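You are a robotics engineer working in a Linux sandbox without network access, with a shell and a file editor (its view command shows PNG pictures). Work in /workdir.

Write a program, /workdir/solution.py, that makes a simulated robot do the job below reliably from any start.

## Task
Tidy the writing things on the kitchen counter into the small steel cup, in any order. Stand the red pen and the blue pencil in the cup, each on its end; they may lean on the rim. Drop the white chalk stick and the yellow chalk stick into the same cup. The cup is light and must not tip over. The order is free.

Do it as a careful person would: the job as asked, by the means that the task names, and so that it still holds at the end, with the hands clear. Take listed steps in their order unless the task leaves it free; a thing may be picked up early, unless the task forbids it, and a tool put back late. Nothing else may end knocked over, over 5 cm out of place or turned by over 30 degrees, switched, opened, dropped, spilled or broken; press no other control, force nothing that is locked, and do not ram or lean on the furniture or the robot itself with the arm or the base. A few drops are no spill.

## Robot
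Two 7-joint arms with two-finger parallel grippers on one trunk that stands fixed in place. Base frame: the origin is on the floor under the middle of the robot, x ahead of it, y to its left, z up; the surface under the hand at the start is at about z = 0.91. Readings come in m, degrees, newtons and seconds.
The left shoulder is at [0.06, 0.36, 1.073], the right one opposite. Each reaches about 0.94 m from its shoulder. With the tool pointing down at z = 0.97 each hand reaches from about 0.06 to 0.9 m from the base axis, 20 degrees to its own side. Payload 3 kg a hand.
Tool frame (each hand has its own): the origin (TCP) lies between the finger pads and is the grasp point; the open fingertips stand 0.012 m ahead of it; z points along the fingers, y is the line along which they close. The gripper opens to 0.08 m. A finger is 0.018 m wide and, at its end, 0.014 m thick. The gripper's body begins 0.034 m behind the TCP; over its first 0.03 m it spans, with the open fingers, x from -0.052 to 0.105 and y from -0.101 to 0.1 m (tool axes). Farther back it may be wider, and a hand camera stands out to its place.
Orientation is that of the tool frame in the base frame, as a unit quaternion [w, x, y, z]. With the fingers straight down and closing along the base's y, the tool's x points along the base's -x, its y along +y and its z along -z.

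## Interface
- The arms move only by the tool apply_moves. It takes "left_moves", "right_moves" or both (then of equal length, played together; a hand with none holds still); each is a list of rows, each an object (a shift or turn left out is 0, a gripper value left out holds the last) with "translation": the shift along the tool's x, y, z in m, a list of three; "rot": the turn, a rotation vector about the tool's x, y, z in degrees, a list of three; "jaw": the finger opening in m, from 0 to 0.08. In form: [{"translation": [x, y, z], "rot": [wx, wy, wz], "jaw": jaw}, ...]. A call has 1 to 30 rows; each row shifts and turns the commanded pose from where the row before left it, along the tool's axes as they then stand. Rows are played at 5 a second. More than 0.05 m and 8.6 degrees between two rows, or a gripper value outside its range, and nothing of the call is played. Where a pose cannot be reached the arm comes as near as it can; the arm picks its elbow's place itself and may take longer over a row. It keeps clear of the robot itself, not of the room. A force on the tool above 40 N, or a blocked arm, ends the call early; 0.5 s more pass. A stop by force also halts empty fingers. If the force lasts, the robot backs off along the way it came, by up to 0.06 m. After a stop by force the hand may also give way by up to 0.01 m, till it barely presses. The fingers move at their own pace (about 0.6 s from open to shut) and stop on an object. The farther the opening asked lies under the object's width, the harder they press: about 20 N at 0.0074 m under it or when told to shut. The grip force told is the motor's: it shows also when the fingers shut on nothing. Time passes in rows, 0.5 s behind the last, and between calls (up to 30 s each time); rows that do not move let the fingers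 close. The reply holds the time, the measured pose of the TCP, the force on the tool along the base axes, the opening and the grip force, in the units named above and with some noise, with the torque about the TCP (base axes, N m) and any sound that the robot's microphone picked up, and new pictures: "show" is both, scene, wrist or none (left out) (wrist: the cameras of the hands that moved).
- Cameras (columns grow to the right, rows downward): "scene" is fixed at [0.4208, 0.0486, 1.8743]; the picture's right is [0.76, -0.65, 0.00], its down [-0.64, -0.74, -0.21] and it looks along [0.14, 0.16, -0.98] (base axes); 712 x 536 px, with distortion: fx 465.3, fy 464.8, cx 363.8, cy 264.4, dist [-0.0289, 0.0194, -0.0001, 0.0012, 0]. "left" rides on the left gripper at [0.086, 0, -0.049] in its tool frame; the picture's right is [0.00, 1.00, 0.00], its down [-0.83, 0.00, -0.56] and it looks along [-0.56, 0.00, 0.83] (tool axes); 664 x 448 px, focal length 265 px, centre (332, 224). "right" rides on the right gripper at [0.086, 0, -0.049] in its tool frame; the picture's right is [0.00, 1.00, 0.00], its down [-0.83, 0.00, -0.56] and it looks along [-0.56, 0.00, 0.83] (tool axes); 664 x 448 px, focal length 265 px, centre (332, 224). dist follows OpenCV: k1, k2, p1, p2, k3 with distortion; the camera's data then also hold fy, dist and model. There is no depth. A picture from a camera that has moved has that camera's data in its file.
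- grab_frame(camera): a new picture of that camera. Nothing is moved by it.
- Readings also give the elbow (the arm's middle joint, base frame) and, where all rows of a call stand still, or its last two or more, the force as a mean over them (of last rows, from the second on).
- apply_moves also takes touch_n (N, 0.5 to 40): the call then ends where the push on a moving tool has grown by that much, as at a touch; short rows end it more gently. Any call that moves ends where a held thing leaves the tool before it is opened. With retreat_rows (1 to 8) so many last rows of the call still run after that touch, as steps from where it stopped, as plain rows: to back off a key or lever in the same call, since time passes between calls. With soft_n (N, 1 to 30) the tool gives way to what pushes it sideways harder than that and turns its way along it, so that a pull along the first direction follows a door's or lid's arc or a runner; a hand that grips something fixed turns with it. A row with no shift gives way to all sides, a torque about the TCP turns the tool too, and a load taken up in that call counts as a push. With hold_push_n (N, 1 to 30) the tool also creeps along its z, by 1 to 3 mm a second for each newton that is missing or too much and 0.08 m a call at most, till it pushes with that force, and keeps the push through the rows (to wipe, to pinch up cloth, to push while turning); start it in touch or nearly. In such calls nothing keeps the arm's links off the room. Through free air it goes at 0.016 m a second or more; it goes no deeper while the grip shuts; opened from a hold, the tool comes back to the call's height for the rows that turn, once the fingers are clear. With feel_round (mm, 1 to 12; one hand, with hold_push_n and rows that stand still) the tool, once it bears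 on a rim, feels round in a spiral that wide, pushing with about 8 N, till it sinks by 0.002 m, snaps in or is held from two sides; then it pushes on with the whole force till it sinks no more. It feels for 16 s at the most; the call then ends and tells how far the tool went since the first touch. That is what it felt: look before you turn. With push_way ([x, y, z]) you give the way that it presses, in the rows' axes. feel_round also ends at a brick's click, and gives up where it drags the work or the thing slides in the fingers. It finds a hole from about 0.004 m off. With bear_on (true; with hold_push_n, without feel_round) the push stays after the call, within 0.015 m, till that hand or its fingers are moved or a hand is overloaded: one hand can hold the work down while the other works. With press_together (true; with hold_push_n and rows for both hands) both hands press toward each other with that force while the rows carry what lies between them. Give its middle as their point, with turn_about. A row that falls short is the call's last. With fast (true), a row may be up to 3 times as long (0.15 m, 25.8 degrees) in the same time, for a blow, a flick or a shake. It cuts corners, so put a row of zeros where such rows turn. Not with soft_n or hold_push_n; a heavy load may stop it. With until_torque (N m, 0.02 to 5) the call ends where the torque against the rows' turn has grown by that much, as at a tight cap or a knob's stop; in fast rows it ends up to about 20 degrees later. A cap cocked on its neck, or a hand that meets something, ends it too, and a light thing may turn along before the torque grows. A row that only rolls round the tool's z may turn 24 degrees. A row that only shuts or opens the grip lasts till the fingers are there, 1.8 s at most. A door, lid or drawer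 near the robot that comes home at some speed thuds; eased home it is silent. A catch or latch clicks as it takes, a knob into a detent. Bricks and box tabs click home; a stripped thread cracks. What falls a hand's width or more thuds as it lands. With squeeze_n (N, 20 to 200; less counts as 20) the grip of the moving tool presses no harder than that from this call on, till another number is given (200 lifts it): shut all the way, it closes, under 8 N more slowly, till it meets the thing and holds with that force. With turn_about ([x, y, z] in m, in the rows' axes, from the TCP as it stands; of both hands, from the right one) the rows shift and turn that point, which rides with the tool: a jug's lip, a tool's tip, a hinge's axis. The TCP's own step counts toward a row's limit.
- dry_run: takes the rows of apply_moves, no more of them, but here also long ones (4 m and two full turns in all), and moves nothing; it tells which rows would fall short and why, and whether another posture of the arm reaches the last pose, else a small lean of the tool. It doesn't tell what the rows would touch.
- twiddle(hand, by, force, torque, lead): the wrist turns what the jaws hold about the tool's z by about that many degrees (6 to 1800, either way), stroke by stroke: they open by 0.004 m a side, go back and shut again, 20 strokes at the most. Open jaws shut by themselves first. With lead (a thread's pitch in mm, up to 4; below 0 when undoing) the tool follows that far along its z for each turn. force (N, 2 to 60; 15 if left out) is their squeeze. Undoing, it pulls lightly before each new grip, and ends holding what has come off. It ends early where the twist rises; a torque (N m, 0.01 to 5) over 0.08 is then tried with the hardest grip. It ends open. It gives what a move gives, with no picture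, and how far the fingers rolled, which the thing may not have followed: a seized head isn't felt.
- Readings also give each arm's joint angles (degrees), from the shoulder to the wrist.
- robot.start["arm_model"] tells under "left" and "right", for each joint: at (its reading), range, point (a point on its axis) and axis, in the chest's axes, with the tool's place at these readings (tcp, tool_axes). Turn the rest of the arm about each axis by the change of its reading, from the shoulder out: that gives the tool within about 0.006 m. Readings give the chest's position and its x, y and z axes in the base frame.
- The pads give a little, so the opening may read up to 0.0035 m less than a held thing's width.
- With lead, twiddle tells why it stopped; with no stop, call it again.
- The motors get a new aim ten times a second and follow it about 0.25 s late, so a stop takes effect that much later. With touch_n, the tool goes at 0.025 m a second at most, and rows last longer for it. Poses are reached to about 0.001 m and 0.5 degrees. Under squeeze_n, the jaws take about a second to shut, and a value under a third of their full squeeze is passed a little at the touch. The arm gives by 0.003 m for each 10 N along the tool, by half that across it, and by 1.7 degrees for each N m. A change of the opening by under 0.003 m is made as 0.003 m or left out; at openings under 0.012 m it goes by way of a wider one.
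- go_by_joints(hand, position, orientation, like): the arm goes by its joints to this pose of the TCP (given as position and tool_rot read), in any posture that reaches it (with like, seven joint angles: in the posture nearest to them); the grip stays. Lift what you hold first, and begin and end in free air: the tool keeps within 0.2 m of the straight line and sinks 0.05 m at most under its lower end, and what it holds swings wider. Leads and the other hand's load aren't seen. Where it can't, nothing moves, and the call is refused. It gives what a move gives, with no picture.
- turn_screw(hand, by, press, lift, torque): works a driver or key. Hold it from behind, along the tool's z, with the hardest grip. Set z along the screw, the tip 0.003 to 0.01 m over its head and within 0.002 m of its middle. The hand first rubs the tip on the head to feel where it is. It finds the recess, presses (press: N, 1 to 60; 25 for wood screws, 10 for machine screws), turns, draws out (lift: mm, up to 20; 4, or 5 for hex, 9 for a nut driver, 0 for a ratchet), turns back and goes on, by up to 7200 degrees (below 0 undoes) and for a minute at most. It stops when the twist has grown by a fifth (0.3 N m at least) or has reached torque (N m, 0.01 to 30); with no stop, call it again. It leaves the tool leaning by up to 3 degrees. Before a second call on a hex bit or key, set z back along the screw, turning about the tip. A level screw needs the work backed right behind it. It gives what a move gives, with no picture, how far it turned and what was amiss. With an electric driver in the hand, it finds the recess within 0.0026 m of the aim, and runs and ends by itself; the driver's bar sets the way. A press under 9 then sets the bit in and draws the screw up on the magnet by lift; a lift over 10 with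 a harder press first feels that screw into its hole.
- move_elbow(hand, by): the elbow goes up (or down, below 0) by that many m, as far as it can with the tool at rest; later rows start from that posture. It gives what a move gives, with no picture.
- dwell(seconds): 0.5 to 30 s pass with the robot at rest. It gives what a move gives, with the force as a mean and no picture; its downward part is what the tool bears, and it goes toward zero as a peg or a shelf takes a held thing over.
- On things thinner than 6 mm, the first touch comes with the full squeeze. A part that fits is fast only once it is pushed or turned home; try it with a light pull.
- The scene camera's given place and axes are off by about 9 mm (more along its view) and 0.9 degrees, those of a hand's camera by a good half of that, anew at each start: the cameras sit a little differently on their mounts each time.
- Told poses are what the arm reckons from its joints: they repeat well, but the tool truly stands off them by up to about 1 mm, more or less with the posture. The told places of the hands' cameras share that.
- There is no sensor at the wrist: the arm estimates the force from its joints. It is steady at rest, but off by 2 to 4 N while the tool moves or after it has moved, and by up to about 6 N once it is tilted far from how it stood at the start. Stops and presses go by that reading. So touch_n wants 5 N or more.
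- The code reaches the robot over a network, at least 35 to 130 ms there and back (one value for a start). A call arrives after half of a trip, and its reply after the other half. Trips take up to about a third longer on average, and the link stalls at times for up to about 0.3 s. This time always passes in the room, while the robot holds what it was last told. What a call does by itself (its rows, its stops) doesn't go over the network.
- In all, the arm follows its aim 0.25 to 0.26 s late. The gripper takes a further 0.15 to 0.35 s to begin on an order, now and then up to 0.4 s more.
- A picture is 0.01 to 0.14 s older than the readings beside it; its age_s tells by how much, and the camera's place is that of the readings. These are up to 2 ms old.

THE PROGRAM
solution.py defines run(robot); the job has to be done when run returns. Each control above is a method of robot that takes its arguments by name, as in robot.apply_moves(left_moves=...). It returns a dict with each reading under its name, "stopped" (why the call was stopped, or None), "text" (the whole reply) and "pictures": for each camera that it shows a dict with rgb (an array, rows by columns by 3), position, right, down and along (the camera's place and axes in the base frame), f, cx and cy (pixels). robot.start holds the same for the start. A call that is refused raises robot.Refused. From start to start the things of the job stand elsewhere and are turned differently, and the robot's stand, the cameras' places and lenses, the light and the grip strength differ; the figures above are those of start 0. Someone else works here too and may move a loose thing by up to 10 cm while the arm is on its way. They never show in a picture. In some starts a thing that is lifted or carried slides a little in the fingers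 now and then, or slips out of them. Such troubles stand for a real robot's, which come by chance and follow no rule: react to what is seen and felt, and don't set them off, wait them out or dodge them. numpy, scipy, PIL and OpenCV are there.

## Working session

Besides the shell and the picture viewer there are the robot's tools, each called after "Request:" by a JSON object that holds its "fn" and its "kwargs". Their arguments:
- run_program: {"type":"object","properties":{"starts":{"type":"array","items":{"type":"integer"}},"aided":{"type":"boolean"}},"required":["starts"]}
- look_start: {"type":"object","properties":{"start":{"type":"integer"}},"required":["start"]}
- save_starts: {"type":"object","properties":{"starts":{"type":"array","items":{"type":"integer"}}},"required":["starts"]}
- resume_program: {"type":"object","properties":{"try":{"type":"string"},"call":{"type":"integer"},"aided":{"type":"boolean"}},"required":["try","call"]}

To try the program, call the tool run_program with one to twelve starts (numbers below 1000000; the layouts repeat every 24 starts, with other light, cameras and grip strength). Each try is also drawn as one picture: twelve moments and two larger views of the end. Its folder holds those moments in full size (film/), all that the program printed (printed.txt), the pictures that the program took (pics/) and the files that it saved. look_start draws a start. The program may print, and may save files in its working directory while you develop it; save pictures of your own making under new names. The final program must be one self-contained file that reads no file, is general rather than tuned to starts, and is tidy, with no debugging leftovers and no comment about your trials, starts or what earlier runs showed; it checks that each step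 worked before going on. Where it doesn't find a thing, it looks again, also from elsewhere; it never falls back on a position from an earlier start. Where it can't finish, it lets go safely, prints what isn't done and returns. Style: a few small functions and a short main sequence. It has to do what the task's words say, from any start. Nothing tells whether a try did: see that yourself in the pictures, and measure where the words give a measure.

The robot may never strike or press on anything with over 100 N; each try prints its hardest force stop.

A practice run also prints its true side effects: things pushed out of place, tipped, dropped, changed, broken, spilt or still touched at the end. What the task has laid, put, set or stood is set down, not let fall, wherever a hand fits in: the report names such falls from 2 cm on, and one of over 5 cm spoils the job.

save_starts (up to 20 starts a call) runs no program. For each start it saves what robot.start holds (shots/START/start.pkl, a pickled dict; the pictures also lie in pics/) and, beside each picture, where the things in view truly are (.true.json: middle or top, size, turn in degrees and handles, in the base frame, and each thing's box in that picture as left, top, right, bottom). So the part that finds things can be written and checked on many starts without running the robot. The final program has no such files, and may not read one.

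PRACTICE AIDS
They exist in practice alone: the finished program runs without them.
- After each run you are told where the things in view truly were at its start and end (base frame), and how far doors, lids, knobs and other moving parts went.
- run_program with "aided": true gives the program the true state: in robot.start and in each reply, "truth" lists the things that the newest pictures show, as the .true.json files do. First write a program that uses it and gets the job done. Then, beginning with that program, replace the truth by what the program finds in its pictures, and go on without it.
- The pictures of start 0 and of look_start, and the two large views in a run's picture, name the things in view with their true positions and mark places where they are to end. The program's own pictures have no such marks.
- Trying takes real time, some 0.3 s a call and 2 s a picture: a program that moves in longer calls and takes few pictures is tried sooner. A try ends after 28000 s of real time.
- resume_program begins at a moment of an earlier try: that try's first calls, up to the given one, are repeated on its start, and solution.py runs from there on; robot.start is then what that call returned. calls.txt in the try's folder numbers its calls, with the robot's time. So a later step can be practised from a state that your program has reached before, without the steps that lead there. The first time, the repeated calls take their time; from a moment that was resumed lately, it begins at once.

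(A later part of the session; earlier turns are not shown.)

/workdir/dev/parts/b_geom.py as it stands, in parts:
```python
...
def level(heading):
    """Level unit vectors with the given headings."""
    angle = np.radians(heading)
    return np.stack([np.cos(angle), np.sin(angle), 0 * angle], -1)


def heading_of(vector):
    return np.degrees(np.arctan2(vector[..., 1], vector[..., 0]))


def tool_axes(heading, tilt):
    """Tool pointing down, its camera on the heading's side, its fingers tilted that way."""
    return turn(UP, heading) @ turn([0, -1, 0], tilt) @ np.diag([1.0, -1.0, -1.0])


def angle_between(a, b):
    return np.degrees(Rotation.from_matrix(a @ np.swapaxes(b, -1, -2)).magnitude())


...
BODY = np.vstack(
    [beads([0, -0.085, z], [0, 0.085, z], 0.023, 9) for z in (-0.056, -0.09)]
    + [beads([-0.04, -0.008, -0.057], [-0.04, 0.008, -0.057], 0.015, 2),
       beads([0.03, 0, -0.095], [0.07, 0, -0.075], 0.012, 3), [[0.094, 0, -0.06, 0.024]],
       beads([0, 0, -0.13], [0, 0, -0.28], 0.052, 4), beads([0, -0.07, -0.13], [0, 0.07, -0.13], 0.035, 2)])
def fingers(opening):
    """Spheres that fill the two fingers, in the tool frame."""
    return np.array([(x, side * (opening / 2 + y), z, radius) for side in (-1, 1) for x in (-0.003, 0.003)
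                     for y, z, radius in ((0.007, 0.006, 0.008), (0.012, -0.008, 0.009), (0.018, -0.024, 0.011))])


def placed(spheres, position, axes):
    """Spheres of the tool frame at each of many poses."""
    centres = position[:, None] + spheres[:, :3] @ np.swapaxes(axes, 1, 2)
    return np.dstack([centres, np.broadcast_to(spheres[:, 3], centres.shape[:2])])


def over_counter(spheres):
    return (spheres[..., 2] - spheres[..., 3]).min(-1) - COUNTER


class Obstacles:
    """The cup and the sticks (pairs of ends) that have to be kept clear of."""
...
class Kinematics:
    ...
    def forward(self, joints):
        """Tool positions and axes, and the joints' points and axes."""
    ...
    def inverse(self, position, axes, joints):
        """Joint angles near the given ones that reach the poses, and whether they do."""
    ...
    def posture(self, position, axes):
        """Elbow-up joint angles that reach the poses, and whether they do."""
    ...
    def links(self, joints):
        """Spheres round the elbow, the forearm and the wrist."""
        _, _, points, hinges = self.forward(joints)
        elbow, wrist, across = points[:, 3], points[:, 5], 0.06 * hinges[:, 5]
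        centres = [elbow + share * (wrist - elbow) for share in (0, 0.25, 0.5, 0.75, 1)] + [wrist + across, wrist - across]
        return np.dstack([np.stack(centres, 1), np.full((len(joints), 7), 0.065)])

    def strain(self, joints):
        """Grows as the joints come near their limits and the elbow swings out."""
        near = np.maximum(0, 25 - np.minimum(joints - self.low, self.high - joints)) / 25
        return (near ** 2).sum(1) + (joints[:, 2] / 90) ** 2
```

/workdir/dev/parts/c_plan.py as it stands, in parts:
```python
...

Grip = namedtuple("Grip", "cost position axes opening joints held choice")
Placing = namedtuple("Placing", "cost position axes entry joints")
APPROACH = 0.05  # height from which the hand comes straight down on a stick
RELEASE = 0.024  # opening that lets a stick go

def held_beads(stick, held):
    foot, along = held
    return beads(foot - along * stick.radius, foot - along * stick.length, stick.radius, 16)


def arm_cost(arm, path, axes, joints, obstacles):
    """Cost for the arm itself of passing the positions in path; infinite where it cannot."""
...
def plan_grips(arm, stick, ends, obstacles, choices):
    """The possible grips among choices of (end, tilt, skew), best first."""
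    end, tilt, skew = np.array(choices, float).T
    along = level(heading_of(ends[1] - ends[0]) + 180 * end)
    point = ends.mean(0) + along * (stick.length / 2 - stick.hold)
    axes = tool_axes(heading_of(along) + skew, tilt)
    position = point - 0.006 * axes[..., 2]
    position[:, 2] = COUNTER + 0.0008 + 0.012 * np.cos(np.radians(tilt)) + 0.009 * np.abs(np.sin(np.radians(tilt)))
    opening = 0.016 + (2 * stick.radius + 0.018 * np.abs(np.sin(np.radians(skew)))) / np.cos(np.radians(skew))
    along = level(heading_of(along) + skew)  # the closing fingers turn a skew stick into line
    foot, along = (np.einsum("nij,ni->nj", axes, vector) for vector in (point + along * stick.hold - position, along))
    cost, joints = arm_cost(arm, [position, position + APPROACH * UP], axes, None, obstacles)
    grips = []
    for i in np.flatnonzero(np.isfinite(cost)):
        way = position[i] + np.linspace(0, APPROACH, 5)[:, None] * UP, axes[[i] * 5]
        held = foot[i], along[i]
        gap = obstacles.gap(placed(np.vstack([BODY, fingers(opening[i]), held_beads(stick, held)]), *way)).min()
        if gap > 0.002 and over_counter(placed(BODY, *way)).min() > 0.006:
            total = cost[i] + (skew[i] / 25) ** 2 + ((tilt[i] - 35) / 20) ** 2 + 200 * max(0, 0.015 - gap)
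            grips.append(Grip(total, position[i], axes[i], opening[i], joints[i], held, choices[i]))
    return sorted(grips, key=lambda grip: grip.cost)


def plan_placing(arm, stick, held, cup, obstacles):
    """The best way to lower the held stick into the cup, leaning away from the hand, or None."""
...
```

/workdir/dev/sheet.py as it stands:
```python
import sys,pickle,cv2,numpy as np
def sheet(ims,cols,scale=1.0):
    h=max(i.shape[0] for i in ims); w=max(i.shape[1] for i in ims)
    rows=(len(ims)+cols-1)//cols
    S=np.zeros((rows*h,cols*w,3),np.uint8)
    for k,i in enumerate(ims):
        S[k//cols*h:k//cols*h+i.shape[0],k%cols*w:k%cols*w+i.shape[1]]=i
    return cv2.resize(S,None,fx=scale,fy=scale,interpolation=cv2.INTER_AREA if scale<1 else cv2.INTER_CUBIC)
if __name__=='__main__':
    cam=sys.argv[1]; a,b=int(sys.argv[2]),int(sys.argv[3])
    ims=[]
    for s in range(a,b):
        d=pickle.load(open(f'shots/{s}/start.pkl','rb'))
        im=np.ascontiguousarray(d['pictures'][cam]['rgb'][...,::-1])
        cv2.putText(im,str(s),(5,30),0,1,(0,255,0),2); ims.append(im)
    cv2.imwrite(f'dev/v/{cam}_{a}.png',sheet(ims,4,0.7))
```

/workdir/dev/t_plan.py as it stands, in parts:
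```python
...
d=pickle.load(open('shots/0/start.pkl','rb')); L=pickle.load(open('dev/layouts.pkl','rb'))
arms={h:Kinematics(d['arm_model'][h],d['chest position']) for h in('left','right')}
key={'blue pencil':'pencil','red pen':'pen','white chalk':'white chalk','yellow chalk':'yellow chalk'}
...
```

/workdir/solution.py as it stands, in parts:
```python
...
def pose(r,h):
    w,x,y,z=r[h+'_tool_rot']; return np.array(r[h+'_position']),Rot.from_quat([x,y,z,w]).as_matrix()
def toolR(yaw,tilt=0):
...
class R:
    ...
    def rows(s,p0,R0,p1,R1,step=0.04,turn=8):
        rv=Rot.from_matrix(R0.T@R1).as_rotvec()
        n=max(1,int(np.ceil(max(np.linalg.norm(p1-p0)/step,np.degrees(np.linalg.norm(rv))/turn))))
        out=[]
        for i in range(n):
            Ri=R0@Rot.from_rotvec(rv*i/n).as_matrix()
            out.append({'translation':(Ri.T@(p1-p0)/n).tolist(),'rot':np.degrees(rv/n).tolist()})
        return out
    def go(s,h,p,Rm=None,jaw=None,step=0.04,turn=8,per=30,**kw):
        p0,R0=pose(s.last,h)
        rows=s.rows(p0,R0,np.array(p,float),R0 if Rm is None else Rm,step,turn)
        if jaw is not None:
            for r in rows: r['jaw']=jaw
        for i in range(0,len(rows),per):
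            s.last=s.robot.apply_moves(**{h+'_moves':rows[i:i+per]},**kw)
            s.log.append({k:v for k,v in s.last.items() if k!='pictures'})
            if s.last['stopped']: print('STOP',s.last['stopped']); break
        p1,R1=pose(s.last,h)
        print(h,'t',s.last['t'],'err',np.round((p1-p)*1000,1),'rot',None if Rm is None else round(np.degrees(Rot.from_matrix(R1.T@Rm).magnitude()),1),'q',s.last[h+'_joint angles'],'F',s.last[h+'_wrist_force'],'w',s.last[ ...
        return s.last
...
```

```bash
cd /workdir; ls dev dev/parts
```

```text
dev:
base.py
cam.py
kin0.py
layouts.pkl
mont.py
parts
sheet.py
t_plan.py
v

dev/parts:
a_head.py
b_geom.py
c_plan.py
```

```bash
cd /workdir; cat > dev/parts/d_arm.py <<'E'


# ---------------------------------------------------------------- motion

class Setback(Exception):
    """A step did not go as planned."""


def subdivided(way, axes, step):
    """The poses of a path with legs split to the size of a row."""
    positions, frames = [way[0]], [axes[0]]
    for a, b, a_axes, b_axes in zip(way, way[1:], axes, axes[1:]):
        twist = Rotation.from_matrix(a_axes.T @ b_axes).as_rotvec()
        count = int(np.ceil(max(np.linalg.norm(b - a) / step, np.degrees(np.linalg.norm(twist)) / 8) - 1e-6))
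        for share in np.arange(1, count + 1) / max(count, 1):
            positions.append(a + share * (b - a))
            frames.append(a_axes @ Rotation.from_rotvec(share * twist).as_matrix())
    return np.array(positions), np.array(frames)


class Arm(Kinematics):
    def __init__(self, robot, side):
        super().__init__(robot.start["arm_model"][side], robot.start["chest position"])
        self.robot, self.side = robot, side
        self.read(robot.start)

    def read(self, reply):
        w, x, y, z = reply[self.side + "_tool_rot"]
        self.axes = Rotation.from_quat([x, y, z, w]).as_matrix()
        self.position = np.array(reply[self.side + "_position"])
        self.joints = np.array(reply[self.side + "_joint angles"])
        self.opening = reply[self.side + "_width"]
        self.reply = reply
        return reply["stopped"]

    def play(self, rows, **options):
        for first in range(0, len(rows), 30):
            stopped = self.read(self.robot.apply_moves(**{self.side + "_moves": rows[first:first + 30]}, **options))
            if stopped:
                raise Setback(f"the {self.side} arm stopped: {stopped}")

    def jaw(self, opening):
        self.play([{"jaw": opening}, {}])

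    def follow(self, way, axes=None, step=0.03, jaw=None, **options):
        """Go through the given poses in straight lines."""
        axes = [self.axes] * len(way) if axes is None else axes
        way, axes = subdivided([self.position, *way], [self.axes, *axes], step)
        rows = [{"translation": (a_axes.T @ (b - a)).tolist(),
                 "rot": Rotation.from_matrix(a_axes.T @ b_axes).as_rotvec(degrees=True).tolist()}
                for a, b, a_axes, b_axes in zip(way, way[1:], axes, axes[1:])]
        if rows and jaw is not None:
            rows[0]["jaw"] = jaw
        self.play(rows, **options)
        if np.linalg.norm(self.position - way[-1]) > 0.006 or angle_between(self.axes, axes[-1]) > 3:
            raise Setback(f"the {self.side} arm fell short")

    def travel(self, position, axes, joints, obstacles, load=(), **options):
        """Go to a pose on the lowest path that keeps the arm and its load clear."""
        count = 2 + int(max(np.abs(joints - self.joints).max() / 7, np.linalg.norm(position - self.position) / 0.028))
        line, seeds = np.linspace(self.position, position, count), np.linspace(self.joints, joints, count)
        frames = [self.axes, self.axes, *self.forward(seeds)[1][1:-1], axes, axes]
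        inward = (self.shoulder - line) * [1, 1, 0]
        inward *= np.clip(4 * (np.linalg.norm(inward, axis=1, keepdims=True) - 0.6), 0, 1)
        spheres = np.vstack([BODY, fingers(self.opening), *load])
        paths = []
        for lift in (0, 0.03, 0.06, 0.09, 0.12, 0.16, 0.2):
            rise = np.maximum(0, line[:, 2].min() + lift - line[:, 2])[:, None]
            way, way_axes = subdivided([self.position, *(line + rise * (UP + inward)), position], frames, 0.03)
            nearest = angle_between(way_axes[:, None].repeat(count, 1).reshape(-1, 3, 3), np.tile(frames[1:-1], (len(way), 1, 1)))
            nearest = nearest.reshape(len(way), count) + 200 * np.linalg.norm(way[:, None, :2] - line[:, :2], axis=2)
            way_joints, reached = self.inverse(way, way_axes, seeds[nearest.argmin(1)])
            everything = np.hstack([placed(spheres, way, way_axes), self.links(way_joints)])
            gap = np.minimum(obstacles.gap(everything), over_counter(everything))
            spare = gap.min() - min(0.022, gap[0] - 0.002, gap[-1] - 0.002) - 0.002 * (~reached).sum()
            paths.append((min(spare, 0), -lift, way, way_axes))
            if spare >= 0:
                break
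        spare, lift, way, way_axes = max(paths, key=lambda path: path[:2])
        print("   travel", count, "lift", -lift, "spare", round(spare, 4))
        self.follow(way[1:], way_axes[1:], **options)
        print("   t", self.reply["t"], "planned", joints.round().astype(int), "got", self.joints.round().astype(int), "err", (1000 * (self.position - position)).round(1))
E
python3 - <<'E'
import re
p='/workdir/dev/parts/c_plan.py'; s=open(p).read()
s=s.replace('''APPROACH = 0.05  # height from which the hand comes straight down on a stick
''','')
s=s.replace('Grip = namedtuple("Grip", "cost position axes opening joints held choice")','Grip = namedtuple("Grip", "cost position axes hover opening joints held choice")')
s=s.replace('''    cost, joints = arm_cost(arm, [position, position + APPROACH * UP], axes, None, obstacles)
''','''    outward = (position - arm.shoulder) * [1, 1, 0]
    hover = position + 0.1 * UP - outward * np.clip(0.2 * (np.linalg.norm(outward, axis=1, keepdims=True) - 0.6), 0, 0.03)
    cost, joints = arm_cost(arm, [position, hover], axes, None, obstacles)
''')
s=s.replace('''way = position[i] + np.linspace(0, APPROACH, 5)[:, None] * UP, axes[[i] * 5]''','''way = np.vstack([position[i], np.linspace(position[i] + 0.02 * UP, hover[i], 6)]), axes[[i] * 7]''')
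s=s.replace('Grip(total, position[i], axes[i], opening[i]','Grip(total, position[i], axes[i], hover[i], opening[i]')
open(p,'w').write(s)
p='/workdir/dev/parts/b_geom.py'; s=open(p).read()
s=s.replace('''        """Grows as the joints come near their limits and the elbow swings out."""''','''        """Grows near the joints' limits, with the elbow swung out and with the wrist straight."""''')
s=s.replace("(joints[:, 2] / 90) ** 2","(joints[:, 2] / 90) ** 2 + np.maximum(0, 1 - joints[:, 5] / 25) ** 2")
open(p,'w').write(s)
E
cat > dev/proto_main.py <<'E'

KEY = {'blue pencil': 'pencil', 'red pen': 'pen', 'white chalk': 'chalk stick', 'yellow chalk': 'chalk stick'}
np.set_printoptions(precision=3, suppress=True, linewidth=200)
import pickle
LOG = []
def look(robot, cam, tag, arm=None):
    r = robot.grab_frame(camera=cam)
    p = r['pictures'][cam]
    LOG.append(dict(tag=tag, cam=cam, pic={k: v for k, v in p.items() if k != 'rgb'}, jpg=cv2.imencode('.png', p['rgb'][..., ::-1])[1], truth=r['truth'],
                    pose=None if arm is None else (arm.position, arm.axes, arm.opening)))
    return r['truth']
def true_ends(t, st):
    return np.array([*t['centre'][:2], COUNTER + st.radius]) + np.outer([-.5, .5], level(t['yaw'] + (90 if 'chalk' in st.name else 0))) * st.length
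def nearest(truth, name, at):
    c = [t for t in truth if t['name'] == name and 'centre' in t]
    return min(c, key=lambda t: np.linalg.norm(np.array(t['centre'][:2]) - at[:2])) if c else None
def inhand(robot, arm, st, tag):
    t = nearest(look(robot, arm.side, st.name + ':' + tag, arm), KEY[st.name], arm.position)
    print('   ', tag, 'w', arm.opening, arm.reply[arm.side + '_grasp_force'], None if t is None else ((1000 * arm.axes.T @ (t['centre'] - arm.position)).round(), t['centre'], t['yaw'], t['tilt'], t['foot_top_z']))
def park(arm, ob):
    p = np.array([[0.32, 0.52 * np.sign(arm.shoulder[1]), 1.27]]); R = tool_axes(np.array([180.]), np.array([0.]))
    if np.linalg.norm(arm.position - p[0]) > 0.02:
        arm.travel(p[0], R[0], arm.posture(p, R)[0][0], ob)
def run(robot):
    try:
        main(robot)
    finally:
        pickle.dump(LOG, open('log.pkl', 'wb'))
def main(robot):
    arms = [Arm(robot, s) for s in ('left', 'right')]
    for a in arms: park(a, Obstacles(np.zeros(3), []))
    truth = look(robot, 'scene', 'survey') + robot.start['truth']
    cup = np.array([*nearest(truth, 'grounds cup', np.zeros(2))['centre'][:2], 0])
    chalks = [t for t in truth if t['name'] == 'chalk stick'][:2]
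    ends = {st.name: true_ends(chalks.pop() if 'chalk' in st.name else nearest(truth, KEY[st.name], cup), st) for st in STICKS}
    standing = []
    for st in STICKS:
        e = ends.pop(st.name)
        for attempt in range(4):
            try:
                ob = Obstacles(cup, standing + list(ends.values())); res = []
                for arm in arms:
                    gs = plan_grips(arm, st, e, ob, list(product((0, 1), (40, 35, 25), (0, -20, 20, -40, 40))))
                    pl = gs and plan_placing(arm, st, gs[0].held, cup, ob)
                    if pl: res.append((gs[0].cost + pl.cost, arm, gs[0], pl))
                if not res: print(st.name, 'NO PLAN'); break
                _, arm, g, pl = min(res, key=lambda r: r[0])
                print(st.name, arm.side, g.choice)
                for a in arms:
                    if a is not arm: park(a, ob)
                arm.travel(g.hover, g.axes, g.joints, ob, jaw=g.opening)
                tr = look(robot, arm.side, st.name + ':hover', arm)
                t = nearest(tr, KEY[st.name], e.mean(0)) or nearest(look(robot, 'scene', 'lost'), KEY[st.name], e.mean(0))
                if np.linalg.norm(true_ends(t, st).mean(0) - e.mean(0)) > 0.003:
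                    print('   MOVED', e.mean(0), t); e = true_ends(t, st); continue
                arm.follow([g.position + 0.02 * UP, g.position + 0.006 * UP], [g.axes] * 2)
                arm.follow([g.position], [g.axes], step=0.003, touch_n=8)
                print('    down err', (1000 * (arm.position - g.position)).round(1), arm.reply[arm.side + '_wrist_force'])
                inhand(robot, arm, st, 'down')
                arm.jaw(0)
                inhand(robot, arm, st, 'shut')
                print('    expected centre', (1000 * (g.held[0] - g.held[1] * st.length / 2)).round())
                arm.follow([g.position + 0.04 * UP], step=0.02)
                inhand(robot, arm, st, 'lifted')
                arm.travel(pl.entry, pl.axes, pl.joints, ob, [held_beads(st, g.held)])
                inhand(robot, arm, st, 'entry')
                t = nearest(LOG[-1]['truth'], 'grounds cup', cup)
                if t is None or np.linalg.norm(t['centre'][:2] - cup[:2]) > 0.003:
                    print('   CUP MOVED', cup, t); cup = np.array([*t['centre'][:2], 0]); ob = Obstacles(cup, standing + list(ends.values()))
                    pl = plan_placing(arm, st, g.held, cup, ob); arm.travel(pl.entry, pl.axes, pl.joints, ob, [held_beads(st, g.held)])
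                arm.follow([pl.position], [pl.axes], step=0.012)
                inhand(robot, arm, st, 'in')
                arm.jaw(RELEASE)
                inhand(robot, arm, st, 'open')
                back = pl.position - 0.04 * pl.axes[:, 2]
                arm.follow([back, back + 0.09 * UP - 0.02 * level(heading_of(cup - arm.shoulder))], step=0.02)
                inhand(robot, arm, st, 'after')
                t = nearest(look(robot, 'scene', st.name + ':after'), KEY[st.name], cup)
                u = -(pl.axes @ g.held[1])
                print('    planned az', heading_of(u).round(), 'centre rel', None if t is None else ((1000 * (t['centre'] - cup - UP * FLOOR_Z)).round(), t['yaw'], t['tilt'], t['foot_top_z']))
                if st.stands:
                    t = nearest(LOG[-2]['truth'], KEY[st.name], cup)
                    c = np.array(t['centre']); a = level(t['yaw']); a = a * np.sign(a @ (c - cup)); s = min(1, (c[2] - FLOOR_Z - 0.003) / (st.length / 2))
                    u = a * np.sqrt(1 - s * s) + UP * s
                    standing.append((c - u * st.length / 2, c + u * st.length / 2)); print('    standing', (1000 * (np.array(standing[-1]) - cup - UP * FLOOR_Z)).round().tolist())
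                break
            except Setback as err:
                print('   SETBACK', err, arm.position, arm.opening, arm.reply['t'])
                inhand(robot, arm, st, 'setback')
                arm.follow([arm.position + 0.1 * UP], jaw=0.03)
                for a in arms: park(a, ob)
                t = nearest(look(robot, 'scene', 'lost'), KEY[st.name], arm.position); print('   now', t)
                if t is None: break
                e = true_ends(t, st)
    for a in arms: park(a, Obstacles(cup, standing))
    look(robot, 'scene', 'end')
E
cat dev/parts/[a-d]_*.py dev/proto_main.py > solution.py
```

```text
(no output)
```

Request:
{"fn": "run_program", "kwargs": {"starts": [0,1], "aided": true}}

```text
start 0: the program ran to its end; ended at 108 s after 79 calls; force stops 0; side effects: none; picture: runs/004_start0/film.png
truly, at the start (base frame, m): pen middle [0.614, 0.317, 0.915], turned 5.0 degrees; grinder cup top [0.761, 0.159, 0.914], turned -144.0 degrees; pencil middle [0.544, 0.148, 0.914], turned 167.0 degrees; chalk stick middle [0.616, 0.461, 0.915], turned -157.0 degrees; grounds cup middle [0.761, 0.159, 0.948], turned -144.0 degrees; chalk stick middle [0.485, 0.078, 0.915], turned -40.0 degrees; teaspoon middle [0.7, -0.131, 0.914], turned -90.0 degrees
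truly, at the end (base frame, m): pen middle [0.78, 0.154, 0.97], turned 23.0 degrees; grinder cup top [0.761, 0.159, 0.914], turned -144.0 degrees; pencil middle [0.79, 0.173, 0.987], turned -179.0 degrees; chalk stick middle [0.758, 0.155, 0.946], turned -76.0 degrees; grounds cup middle [0.761, 0.159, 0.948], turned -144.0 degrees; chalk stick middle [0.752, 0.172, 0.945], turned -50.0 degrees
truly, parts that move: kitchen towel drawer slides from 0 (shut) to 413 (open) mm: -0 at the start, -0 to -0 on the way, -0 at the end; silverware drawer slides from 0 (shut) to 413 (open) mm: 0 at the start, 0 to 0 on the way, 0 at the end
 1. ]
   travel 26 lift 0 spare 0
   t 60.0 planned [ 47  46  -1  54  -2 115  -4] got [ 42  47  10  53  -8 115   0] err [ 1.8 -0.6 -0.2]
    down err [-0.2  0.4 -0.1] [0.9, 0.5, 0.7]
    down w 0.0265 0.0 (array([15., -0., 24.]), [0.485, 0.078, 0.915], -40.0, 0, [0.91, 0.92])
    shut w 0.0099 20.2 (array([15., -0., 24.]), [0.485, 0.078, 0.915], -40.0, 0, [0.91, 0.92])
    expected centre [15. -0. 24.]
    lifted w 0.0099 20.4 (array([16., -0., 24.]), [0.484, 0.077, 0.955], -40.0, 0, [0.95, 0.959])
   travel 13 lift 0.12 spare 0
   t 70.1 planned [37 46  0 65  0 29  1] got [33 46  6 65 -8 29  5] err [-0.4  0.1  2.2]
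    entry w 0.0099 20.5 (array([15.,  0., 25.]), [0.759, 0.17, 1.042], -53.0, 75, [1.005, 1.08])
    in w 0.0099 19.7 (array([15.,  0., 24.]), [0.751, 0.164, 1.004], -53.0, 75, [0.966, 1.041])
    open w 0.0237 0.0 (array([50.,  3., 73.]), [0.754, 0.169, 0.944], -36.0, 45, [0.914, 0.974])
    after w 0.0237 0.1 (array([ 92.,   3., 197.]), [0.754, 0.169, 0.944], -36.0, 45, [0.914, 0.974])
    planned az 37.0 centre rel (array([-7., 10., 30.]), -36.0, 45, [0.914, 0.974])
yellow chalk left (1, 35, 0)
   travel 29 lift 0 spare 0
   t 82.7 planned [-32 -43   0 128   0  95 -32] got [ 12 -51 -25 128 -19 100  -7] err [-0.5 -0.3 -4. ]
   travel 16 lift 0 spare 0
   t 86.4 planned [ 12  15 -11 107 -30  76 -54] got [ 22  16 -22 107 -27  75 -56] err [-1.6 -0.7 -1.9]
    down err [-0.2 -0.7  0.8] [3.4, 0.5, 2.6]
    down w 0.0246 0.1 (array([15.,  0., 25.]), [0.616, 0.461, 0.915], -157.0, 0, [0.91, 0.92])
    shut w 0.0097 19.5 (array([15.,  0., 25.]), [0.616, 0.461, 0.915], -157.0, 0, [0.91, 0.92])
    expected centre [15. -0. 24.]
    lifted w 0.0097 20.3 (array([15.,  0., 25.]), [0.616, 0.462, 0.954], -157.0, 0, [0.949, 0.959])
   travel 16 lift 0.12 spare 0
   t 96.8 planned [ 30  20 -14 106 -28  19  46] got [ 36  21 -21 106 -22  18  42] err [ 0.9  0.2 -0.1]
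    entry w 0.0097 20.0 (array([15.,  1., 24.]), [0.768, 0.15, 1.041], -86.0, 75, [1.003, 1.078])
    in w 0.0097 19.8 (array([16., -0., 25.]), [0.758, 0.149, 1.004], -87.0, 75, [0.967, 1.042])
    open w 0.0237 0.0 (array([52.,  6., 70.]), [0.758, 0.155, 0.946], -76.0, 50, [0.914, 0.978])
    after w 0.0237 0.0 (array([100.,  17., 189.]), [0.752, 0.172, 0.945], -50.0, 47, [0.914, 0.976])
    planned az 4.0 centre rel (array([-3., -4., 32.]), -76.0, 50, [0.914, 0.978])
   travel 21 lift 0 spare 0
   t 107.4 planned [-32 -43   0 128   0  95 -32] got [ 30 -59 -32 126 -27 106   4] err [-1.   0.9 -2.9]

start 1: the program ran to its end; ended at 109 s after 76 calls; force stops 0; side effects: none; picture: runs/004_start1/film.png
truly, at the start (base frame, m): pen middle [0.495, -0.205, 0.915], turned 26.0 degrees; grinder cup top [0.5, -0.027, 0.914], turned -77.0 degrees; pencil middle [0.619, -0.379, 0.914], turned 164.0 degrees; chalk stick middle [0.626, -0.108, 0.915], turned -131.0 degrees; grounds cup middle [0.5, -0.027, 0.948], turned -77.0 degrees; chalk stick middle [0.429, -0.315, 0.915], turned 84.0 degrees; teaspoon middle [0.65, -0.451, 0.914], turned -90.0 degrees
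truly, at the end (base frame, m): pen middle [0.515, -0.038, 0.97], turned 179.0 degrees; grinder cup top [0.5, -0.027, 0.914], turned -77.0 degrees; pencil middle [0.526, -0.028, 0.979], turned 178.0 degrees; chalk stick middle [0.483, -0.025, 0.947], turned -27.0 degrees; grounds cup middle [0.5, -0.027, 0.948], turned -77.0 degrees; chalk stick middle [0.417, -0.278, 0.915], turned -100.0 degrees
truly, parts that move: silverware drawer slides from 0 (shut) to 413 (open) mm: 0 at the start, 0 to 0 on the way, 0 at the end
55.]), 179.0, 60, [0.909, 1.03])
    standing [[-33.0, -9.0, 3.0], [63.0, -11.0, 107.0]]
white chalk left (1, 35, 0)
   travel 25 lift 0 spare 0
   t 65.9 planned [ 82  29 -17  93 -32  47 -98] got [ 56  29  15  91 -49  54 -90] err [ 0.7 -0.7 -0.2]
    down err [-0.4 -0.2  0. ] [0.7, -0.5, -0.3]
    down w 0.0272 0.1 (array([15., -0., 24.]), [0.429, -0.315, 0.915], 84.0, 0, [0.91, 0.92])
    shut w 0.0096 34.0 (array([15., -0., 24.]), [0.429, -0.315, 0.915], 84.0, 0, [0.91, 0.92])
    expected centre [15. -0. 24.]
    lifted w 0.0109 0.0 (array([-22., -17.,  45.]), [0.413, -0.296, 0.917], 80.0, 10, [0.911, 0.922])
   travel 24 lift 0.12 spare 0
   SETBACK the left arm stopped: stopped in row 1 (left hand): the held thing left the tool; the commanded pose is now the measured one [ 0.402 -0.309  0.971] 0.0 72.1
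    setback w 0.0 26.3 (array([-23., -33.,  53.]), [0.417, -0.278, 0.915], -100.0, 180, [0.91, 0.92])
   travel 32 lift 0 spare 0
   t 81.2 planned [-32 -43   0 128   0  95 -32] got [ 11 -50 -24 127 -18 100  -8] err [-0.8 -1.1  0.1]
   now {'name': 'chalk stick', 'centre': [0.626, -0.108, 0.915], 'size': [0.011, 0.075, 0.01], 'yaw': -131.0, 'tilt': 0, 'foot_top_z': [0.91, 0.92]}
white chalk NO PLAN
yellow chalk right (1, 35, 0)
   travel 22 lift 0 spare 0
   t 86.8 planned [ 6 29  9 86 24 87 50] got [ 28  30 -20  85  36  92  43] err [-0.1  0.1  1.2]
    down err [-0.3  0.   0.1] [-1.3, -0.5, -0.4]
    down w 0.0243 0.1 (array([15.,  0., 24.]), [0.626, -0.108, 0.915], -131.0, 0, [0.91, 0.92])
    shut w 0.0096 34.0 (array([15.,  0., 24.]), [0.626, -0.108, 0.915], -131.0, 0, [0.91, 0.92])
    expected centre [15. -0. 24.]
    lifted w 0.0096 34.0 (array([15.,  0., 25.]), [0.626, -0.108, 0.954], -131.0, 0, [0.95, 0.959])
   travel 19 lift 0.12 spare 0
   t 98.2 planned [ 27  -7  10 135  56  31 -84] got [ 37  -7   0 135  54  30 -83] err [0.4 0.7 1. ]
    entry w 0.0096 34.5 (array([15., -0., 24.]), [0.493, 0.002, 1.042], -13.0, 75, [1.004, 1.079])
    in w 0.0083 33.7 (array([14.,  0., 26.]), [0.491, -0.006, 1.004], -46.0, 74, [0.966, 1.042])
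    open w 0.0243 0.1 (array([66.,  4., 56.]), [0.483, -0.025, 0.947], -27.0, 124, [0.913, 0.981])
    after w 0.0243 0.1 (array([111., -11., 176.]), [0.483, -0.025, 0.947], -27.0, 124, [0.913, 0.981])
    planned az 77.0 centre rel (array([-17.,   2.,  33.]), -27.0, 124, [0.913, 0.981])
   travel 20 lift 0 spare 0
   t 108.6 planned [-32 -43   0 128   0  95 -32] got [-14 -45 -10 128  -7  96 -23] err [-1.7 -0.4 -1.2]
```

```bash
cd /workdir; head -48 runs/004_start0/printed.txt | cut -c1-190; echo ......; head -42 runs/004_start1/printed.txt | cut -c1-190
cat > dev/logview.py <<'E'
import sys,pickle,cv2,numpy as np,re
sys.path.insert(0,'dev')
from sheet import sheet
def load(run):
    L=pickle.load(open(f'runs/{run}/log.pkl','rb'))
    for e in L:
        e['pic']['rgb']=cv2.imdecode(e['jpg'],1)[...,::-1].copy()
    return L
if __name__=='__main__':
    ims=[]
    for run in sys.argv[4:]:
      for i,e in enumerate(load(run)):
        if re.search(sys.argv[1],e['tag']+'@'+e['cam']):
            im=e['pic']['rgb'][...,::-1].copy(); cv2.putText(im,f"{run[9:]} {i} {e['tag']}",(5,im.shape[0]-10),0,0.7,(0,255,0),2); ims.append(im)
    cv2.imwrite('dev/v/a.png',sheet(ims,int(sys.argv[2]),float(sys.argv[3])))
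E
python3 dev/logview.py '(hover|shut|entry|:in|after)@(left|right)' 5 0.58 004_start0
```

```text
   travel 7 lift 0 spare 0
   t 1.8 planned [-32 -43   0 128   0  95 -32] got [-10 -45 -13 128  -9  96 -20] err [-0.7  0.2  0.2]
   travel 21 lift 0 spare 0
   t 6.7 planned [-32 -43   0 128   0  95 -32] got [ 12 -50 -25 127 -19 100  -8] err [ 0.2 -0.9 -0.6]
blue pencil left (0, 35, 0)
   travel 20 lift 0 spare 0
   t 11.7 planned [ 20  25   2  88   4 101   8] got [ 10  26  14  88   0 101  11] err [-0.2  0.7 -1.4]
    down err [0.  1.  0.3] [4.3, -0.9, 3.5]
    down w 0.0237 0.1 (array([11., -1., 23.]), [0.544, 0.148, 0.914], 167.0, 0, [0.91, 0.918])
    shut w 0.0063 19.9 (array([12.,  0., 23.]), [0.544, 0.149, 0.914], 167.0, 1, [0.91, 0.918])
    expected centre [12. -0. 23.]
    lifted w 0.0063 20.2 (array([11.,  0., 22.]), [0.545, 0.148, 0.954], 167.0, 1, [0.95, 0.958])
   travel 12 lift 0.16 spare 0
   t 21.7 planned [ 24  25  -8  90 -16  33  33] got [ 14  25   4  89 -24  34  37] err [ 0.5 -0.1 -0.4]
    entry w 0.0061 19.7 (array([11., -0., 23.]), [0.811, 0.146, 1.085], -176.0, 70, [1.003, 1.168])
    in w 0.0061 19.8 (array([11., -0., 23.]), [0.779, 0.144, 0.999], -176.0, 70, [0.917, 1.081])
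    open w 0.0239 0.1 (array([16., 18., 44.]), [0.785, 0.163, 0.979], -176.0, 76, [0.912, 1.047])
    after w 0.0239 0.0 (array([ 51.,  11., 169.]), [0.785, 0.163, 0.979], -176.0, 76, [0.912, 1.047])
    planned az 4.0 centre rel (array([24.,  4., 65.]), -176.0, 76, [0.912, 1.047])
    standing [[-35.0, -0.0, 3.0], [83.0, 8.0, 127.0]]
red pen left (1, 35, 0)
   travel 12 lift 0 spare 0
   t 31.9 planned [  1  35   1  74   4 107   8] got [  1  34   2  74   3 106   8] err [0.6 0.2 0.6]
    down err [-0.3  0.3 -0.5] [3.9, -0.3, 1.7]
    down w 0.0271 0.0 (array([25., -0., 30.]), [0.614, 0.317, 0.915], 5.0, 0, [0.91, 0.92])
    shut w 0.0086 19.7 (array([24., -0., 30.]), [0.614, 0.317, 0.915], 5.0, 0, [0.91, 0.92])
    expected centre [24.  0. 30.]
    lifted w 0.0086 20.2 (array([25., -1., 30.]), [0.614, 0.316, 0.955], 5.0, 0, [0.95, 0.96])
   travel 11 lift 0.16 spare 0
   t 41.7 planned [ 24  25  -8  90 -16  33  33] got [ 16  25   1  89 -22  34  36] err [ 0.1 -0.3  0.6]
    entry w 0.0086 20.3 (array([24., -1., 31.]), [0.805, 0.145, 1.072], 3.0, 70, [1.004, 1.14])
    in w 0.0084 19.3 (array([25., -1., 31.]), [0.773, 0.143, 0.985], 2.0, 70, [0.916, 1.053])
    open w 0.0246 0.0 (array([29., 12., 46.]), [0.777, 0.156, 0.97], 13.0, 107, [0.911, 1.029])
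    after w 0.0246 0.1 (array([ 65.,   5., 169.]), [0.777, 0.156, 0.97], 13.0, 107, [0.911, 1.029])
    planned az 4.0 centre rel (array([16., -3., 56.]), 13.0, 107, [0.911, 1.029])
    standing [[-30.0, -14.0, 3.0], [62.0, 8.0, 109.0]]
white chalk right (1, 35, 0)
   travel 22 lift 0 spare 0
   t 54.3 planned [-32 -43   0 128   0  95 -32] got [  8 -50 -22 128 -17  99  -9] err [-1.6 -1.6  1. ]
   travel 26 lift 0 spare 0
   t 60.0 planned [ 47  46  -1  54  -2 115  -4] got [ 42  47  10  53  -8 115   0] err [ 1.8 -0.6 -0.2]
    down err [-0.2  0.4 -0.1] [0.9, 0.5, 0.7]
    down w 0.0265 0.0 (array([15., -0., 24.]), [0.485, 0.078, 0.915], -40.0, 0, [0.91, 0.92])
    shut w 0.0099 20.2 (array([15., -0., 24.]), [0.485, 0.078, 0.915], -40.0, 0, [0.91, 0.92])
    expected centre [15. -0. 24.]
    lifted w 0.0099 20.4 (array([16., -0., 24.]), [0.484, 0.077, 0.955], -40.0, 0, [0.95, 0.959])
   travel 13 lift 0.12 spare 0
   t 70.1 planned [37 46  0 65  0 29  1] got [33 46  6 65 -8 29  5] err [-0.4  0.1  2.2]
......
   travel 20 lift 0 spare 0
   t 4.4 planned [-32 -43   0 128   0  95 -32] got [ 11 -50 -24 127 -18 100  -8] err [-0.7  0.1 -0.2]
   travel 7 lift 0 spare 0
   t 6.3 planned [-32 -43   0 128   0  95 -32] got [-10 -45 -13 128  -9  96 -20] err [-0.2  0.3  0. ]
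blue pencil right (0, 35, 0)
   travel 17 lift 0 spare 0
   t 10.7 planned [ -6  32   2  79   6 104  11] got [ -3  32  -2  78   7 105  10] err [-0.6 -0.1  0. ]
    down err [-0.5  0.2  0.1] [-2.1, 1.7, -0.2]
    down w 0.0243 0.0 (array([11., -0., 22.]), [0.619, -0.379, 0.914], 164.0, 0, [0.91, 0.918])
    shut w 0.0061 34.2 (array([11., -0., 22.]), [0.619, -0.379, 0.914], 164.0, 0, [0.91, 0.918])
    expected centre [12. -0. 23.]
    lifted w 0.0061 34.2 (array([12., -0., 23.]), [0.619, -0.379, 0.954], 164.0, 0, [0.95, 0.958])
   travel 15 lift 0.16 spare 0
   t 21.1 planned [ 47  -6 -10 128 -40  36  68] got [ 22  -7  14 129 -36  34  65] err [-2.   0.1 -1.2]
    entry w 0.0054 33.9 (array([11., -1., 22.]), [0.547, -0.039, 1.085], 177.0, 71, [1.002, 1.167])
    in w 0.0054 33.6 (array([11., -0., 23.]), [0.518, -0.038, 1.0], 177.0, 71, [0.917, 1.082])
    open w 0.0243 0.0 (array([18.,  9., 43.]), [0.525, -0.029, 0.979], 175.0, 48, [0.912, 1.045])
    after w 0.0243 0.0 (array([ 56.,  21., 166.]), [0.525, -0.029, 0.979], 175.0, 48, [0.912, 1.045])
    planned az -3.0 centre rel (array([25., -2., 65.]), 175.0, 48, [0.912, 1.045])
    standing [[-34.0, 3.0, 3.0], [84.0, -7.0, 127.0]]
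red pen left (0, 35, 0)
   travel 20 lift 0 spare 0
   t 32.5 planned [-32 -43   0 128   0  95 -32] got [ 22 -54 -29 126 -24 103  -1] err [0.3 0.1 0.7]
   travel 29 lift 0 spare 0
   t 38.7 planned [ 75  28 -14  90 -31  65 -77] got [ 53  29  13  89 -45  71 -71] err [1.9 0.3 0.1]
    down err [-0.  -0.2 -0.3] [-1.0, -1.4, 1.0]
    down w 0.0262 0.0 (array([25., -0., 30.]), [0.495, -0.205, 0.915], 26.0, 0, [0.91, 0.92])
    shut w 0.0112 34.6 (array([25., -0., 30.]), [0.495, -0.205, 0.915], 26.0, 0, [0.91, 0.92])
    expected centre [24.  0. 30.]
    lifted w 0.0112 33.8 (array([25., -0., 30.]), [0.496, -0.205, 0.956], 26.0, 0, [0.951, 0.961])
   travel 21 lift 0.16 spare 0
   t 53.0 planned [ 55   2 -12 118 -37  38  67] got [ 42   2   1 118 -38  38  68] err [0.4 0.3 0. ]
    entry w 0.0112 33.6 (array([26., -0., 30.]), [0.543, -0.044, 1.071], 179.0, 70, [1.003, 1.14])
    in w 0.0112 34.4 (array([25., -0., 31.]), [0.511, -0.043, 0.985], 179.0, 70, [0.917, 1.054])
    open w 0.024 0.1 (array([31.,  6., 46.]), [0.515, -0.037, 0.969], 179.0, 60, [0.909, 1.03])
    after w 0.024 0.1 (array([ 71.,  -7., 168.]), [0.515, -0.037, 0.969], 179.0, 60, [0.909, 1.03])
    planned az -1.0 centre rel (array([ 15., -10.,  55.]), 179.0, 60, [0.909, 1.03])
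    standing [[-33.0, -9.0, 3.0], [63.0, -11.0, 107.0]]
white chalk left (1, 35, 0)
   travel 25 lift 0 spare 0
   t 65.9 planned [ 82  29 -17  93 -32  47 -98] got [ 56  29  15  91 -49  54 -90] err [ 0.7 -0.7 -0.2]
    down err [-0.4 -0.2  0. ] [0.7, -0.5, -0.3]
```

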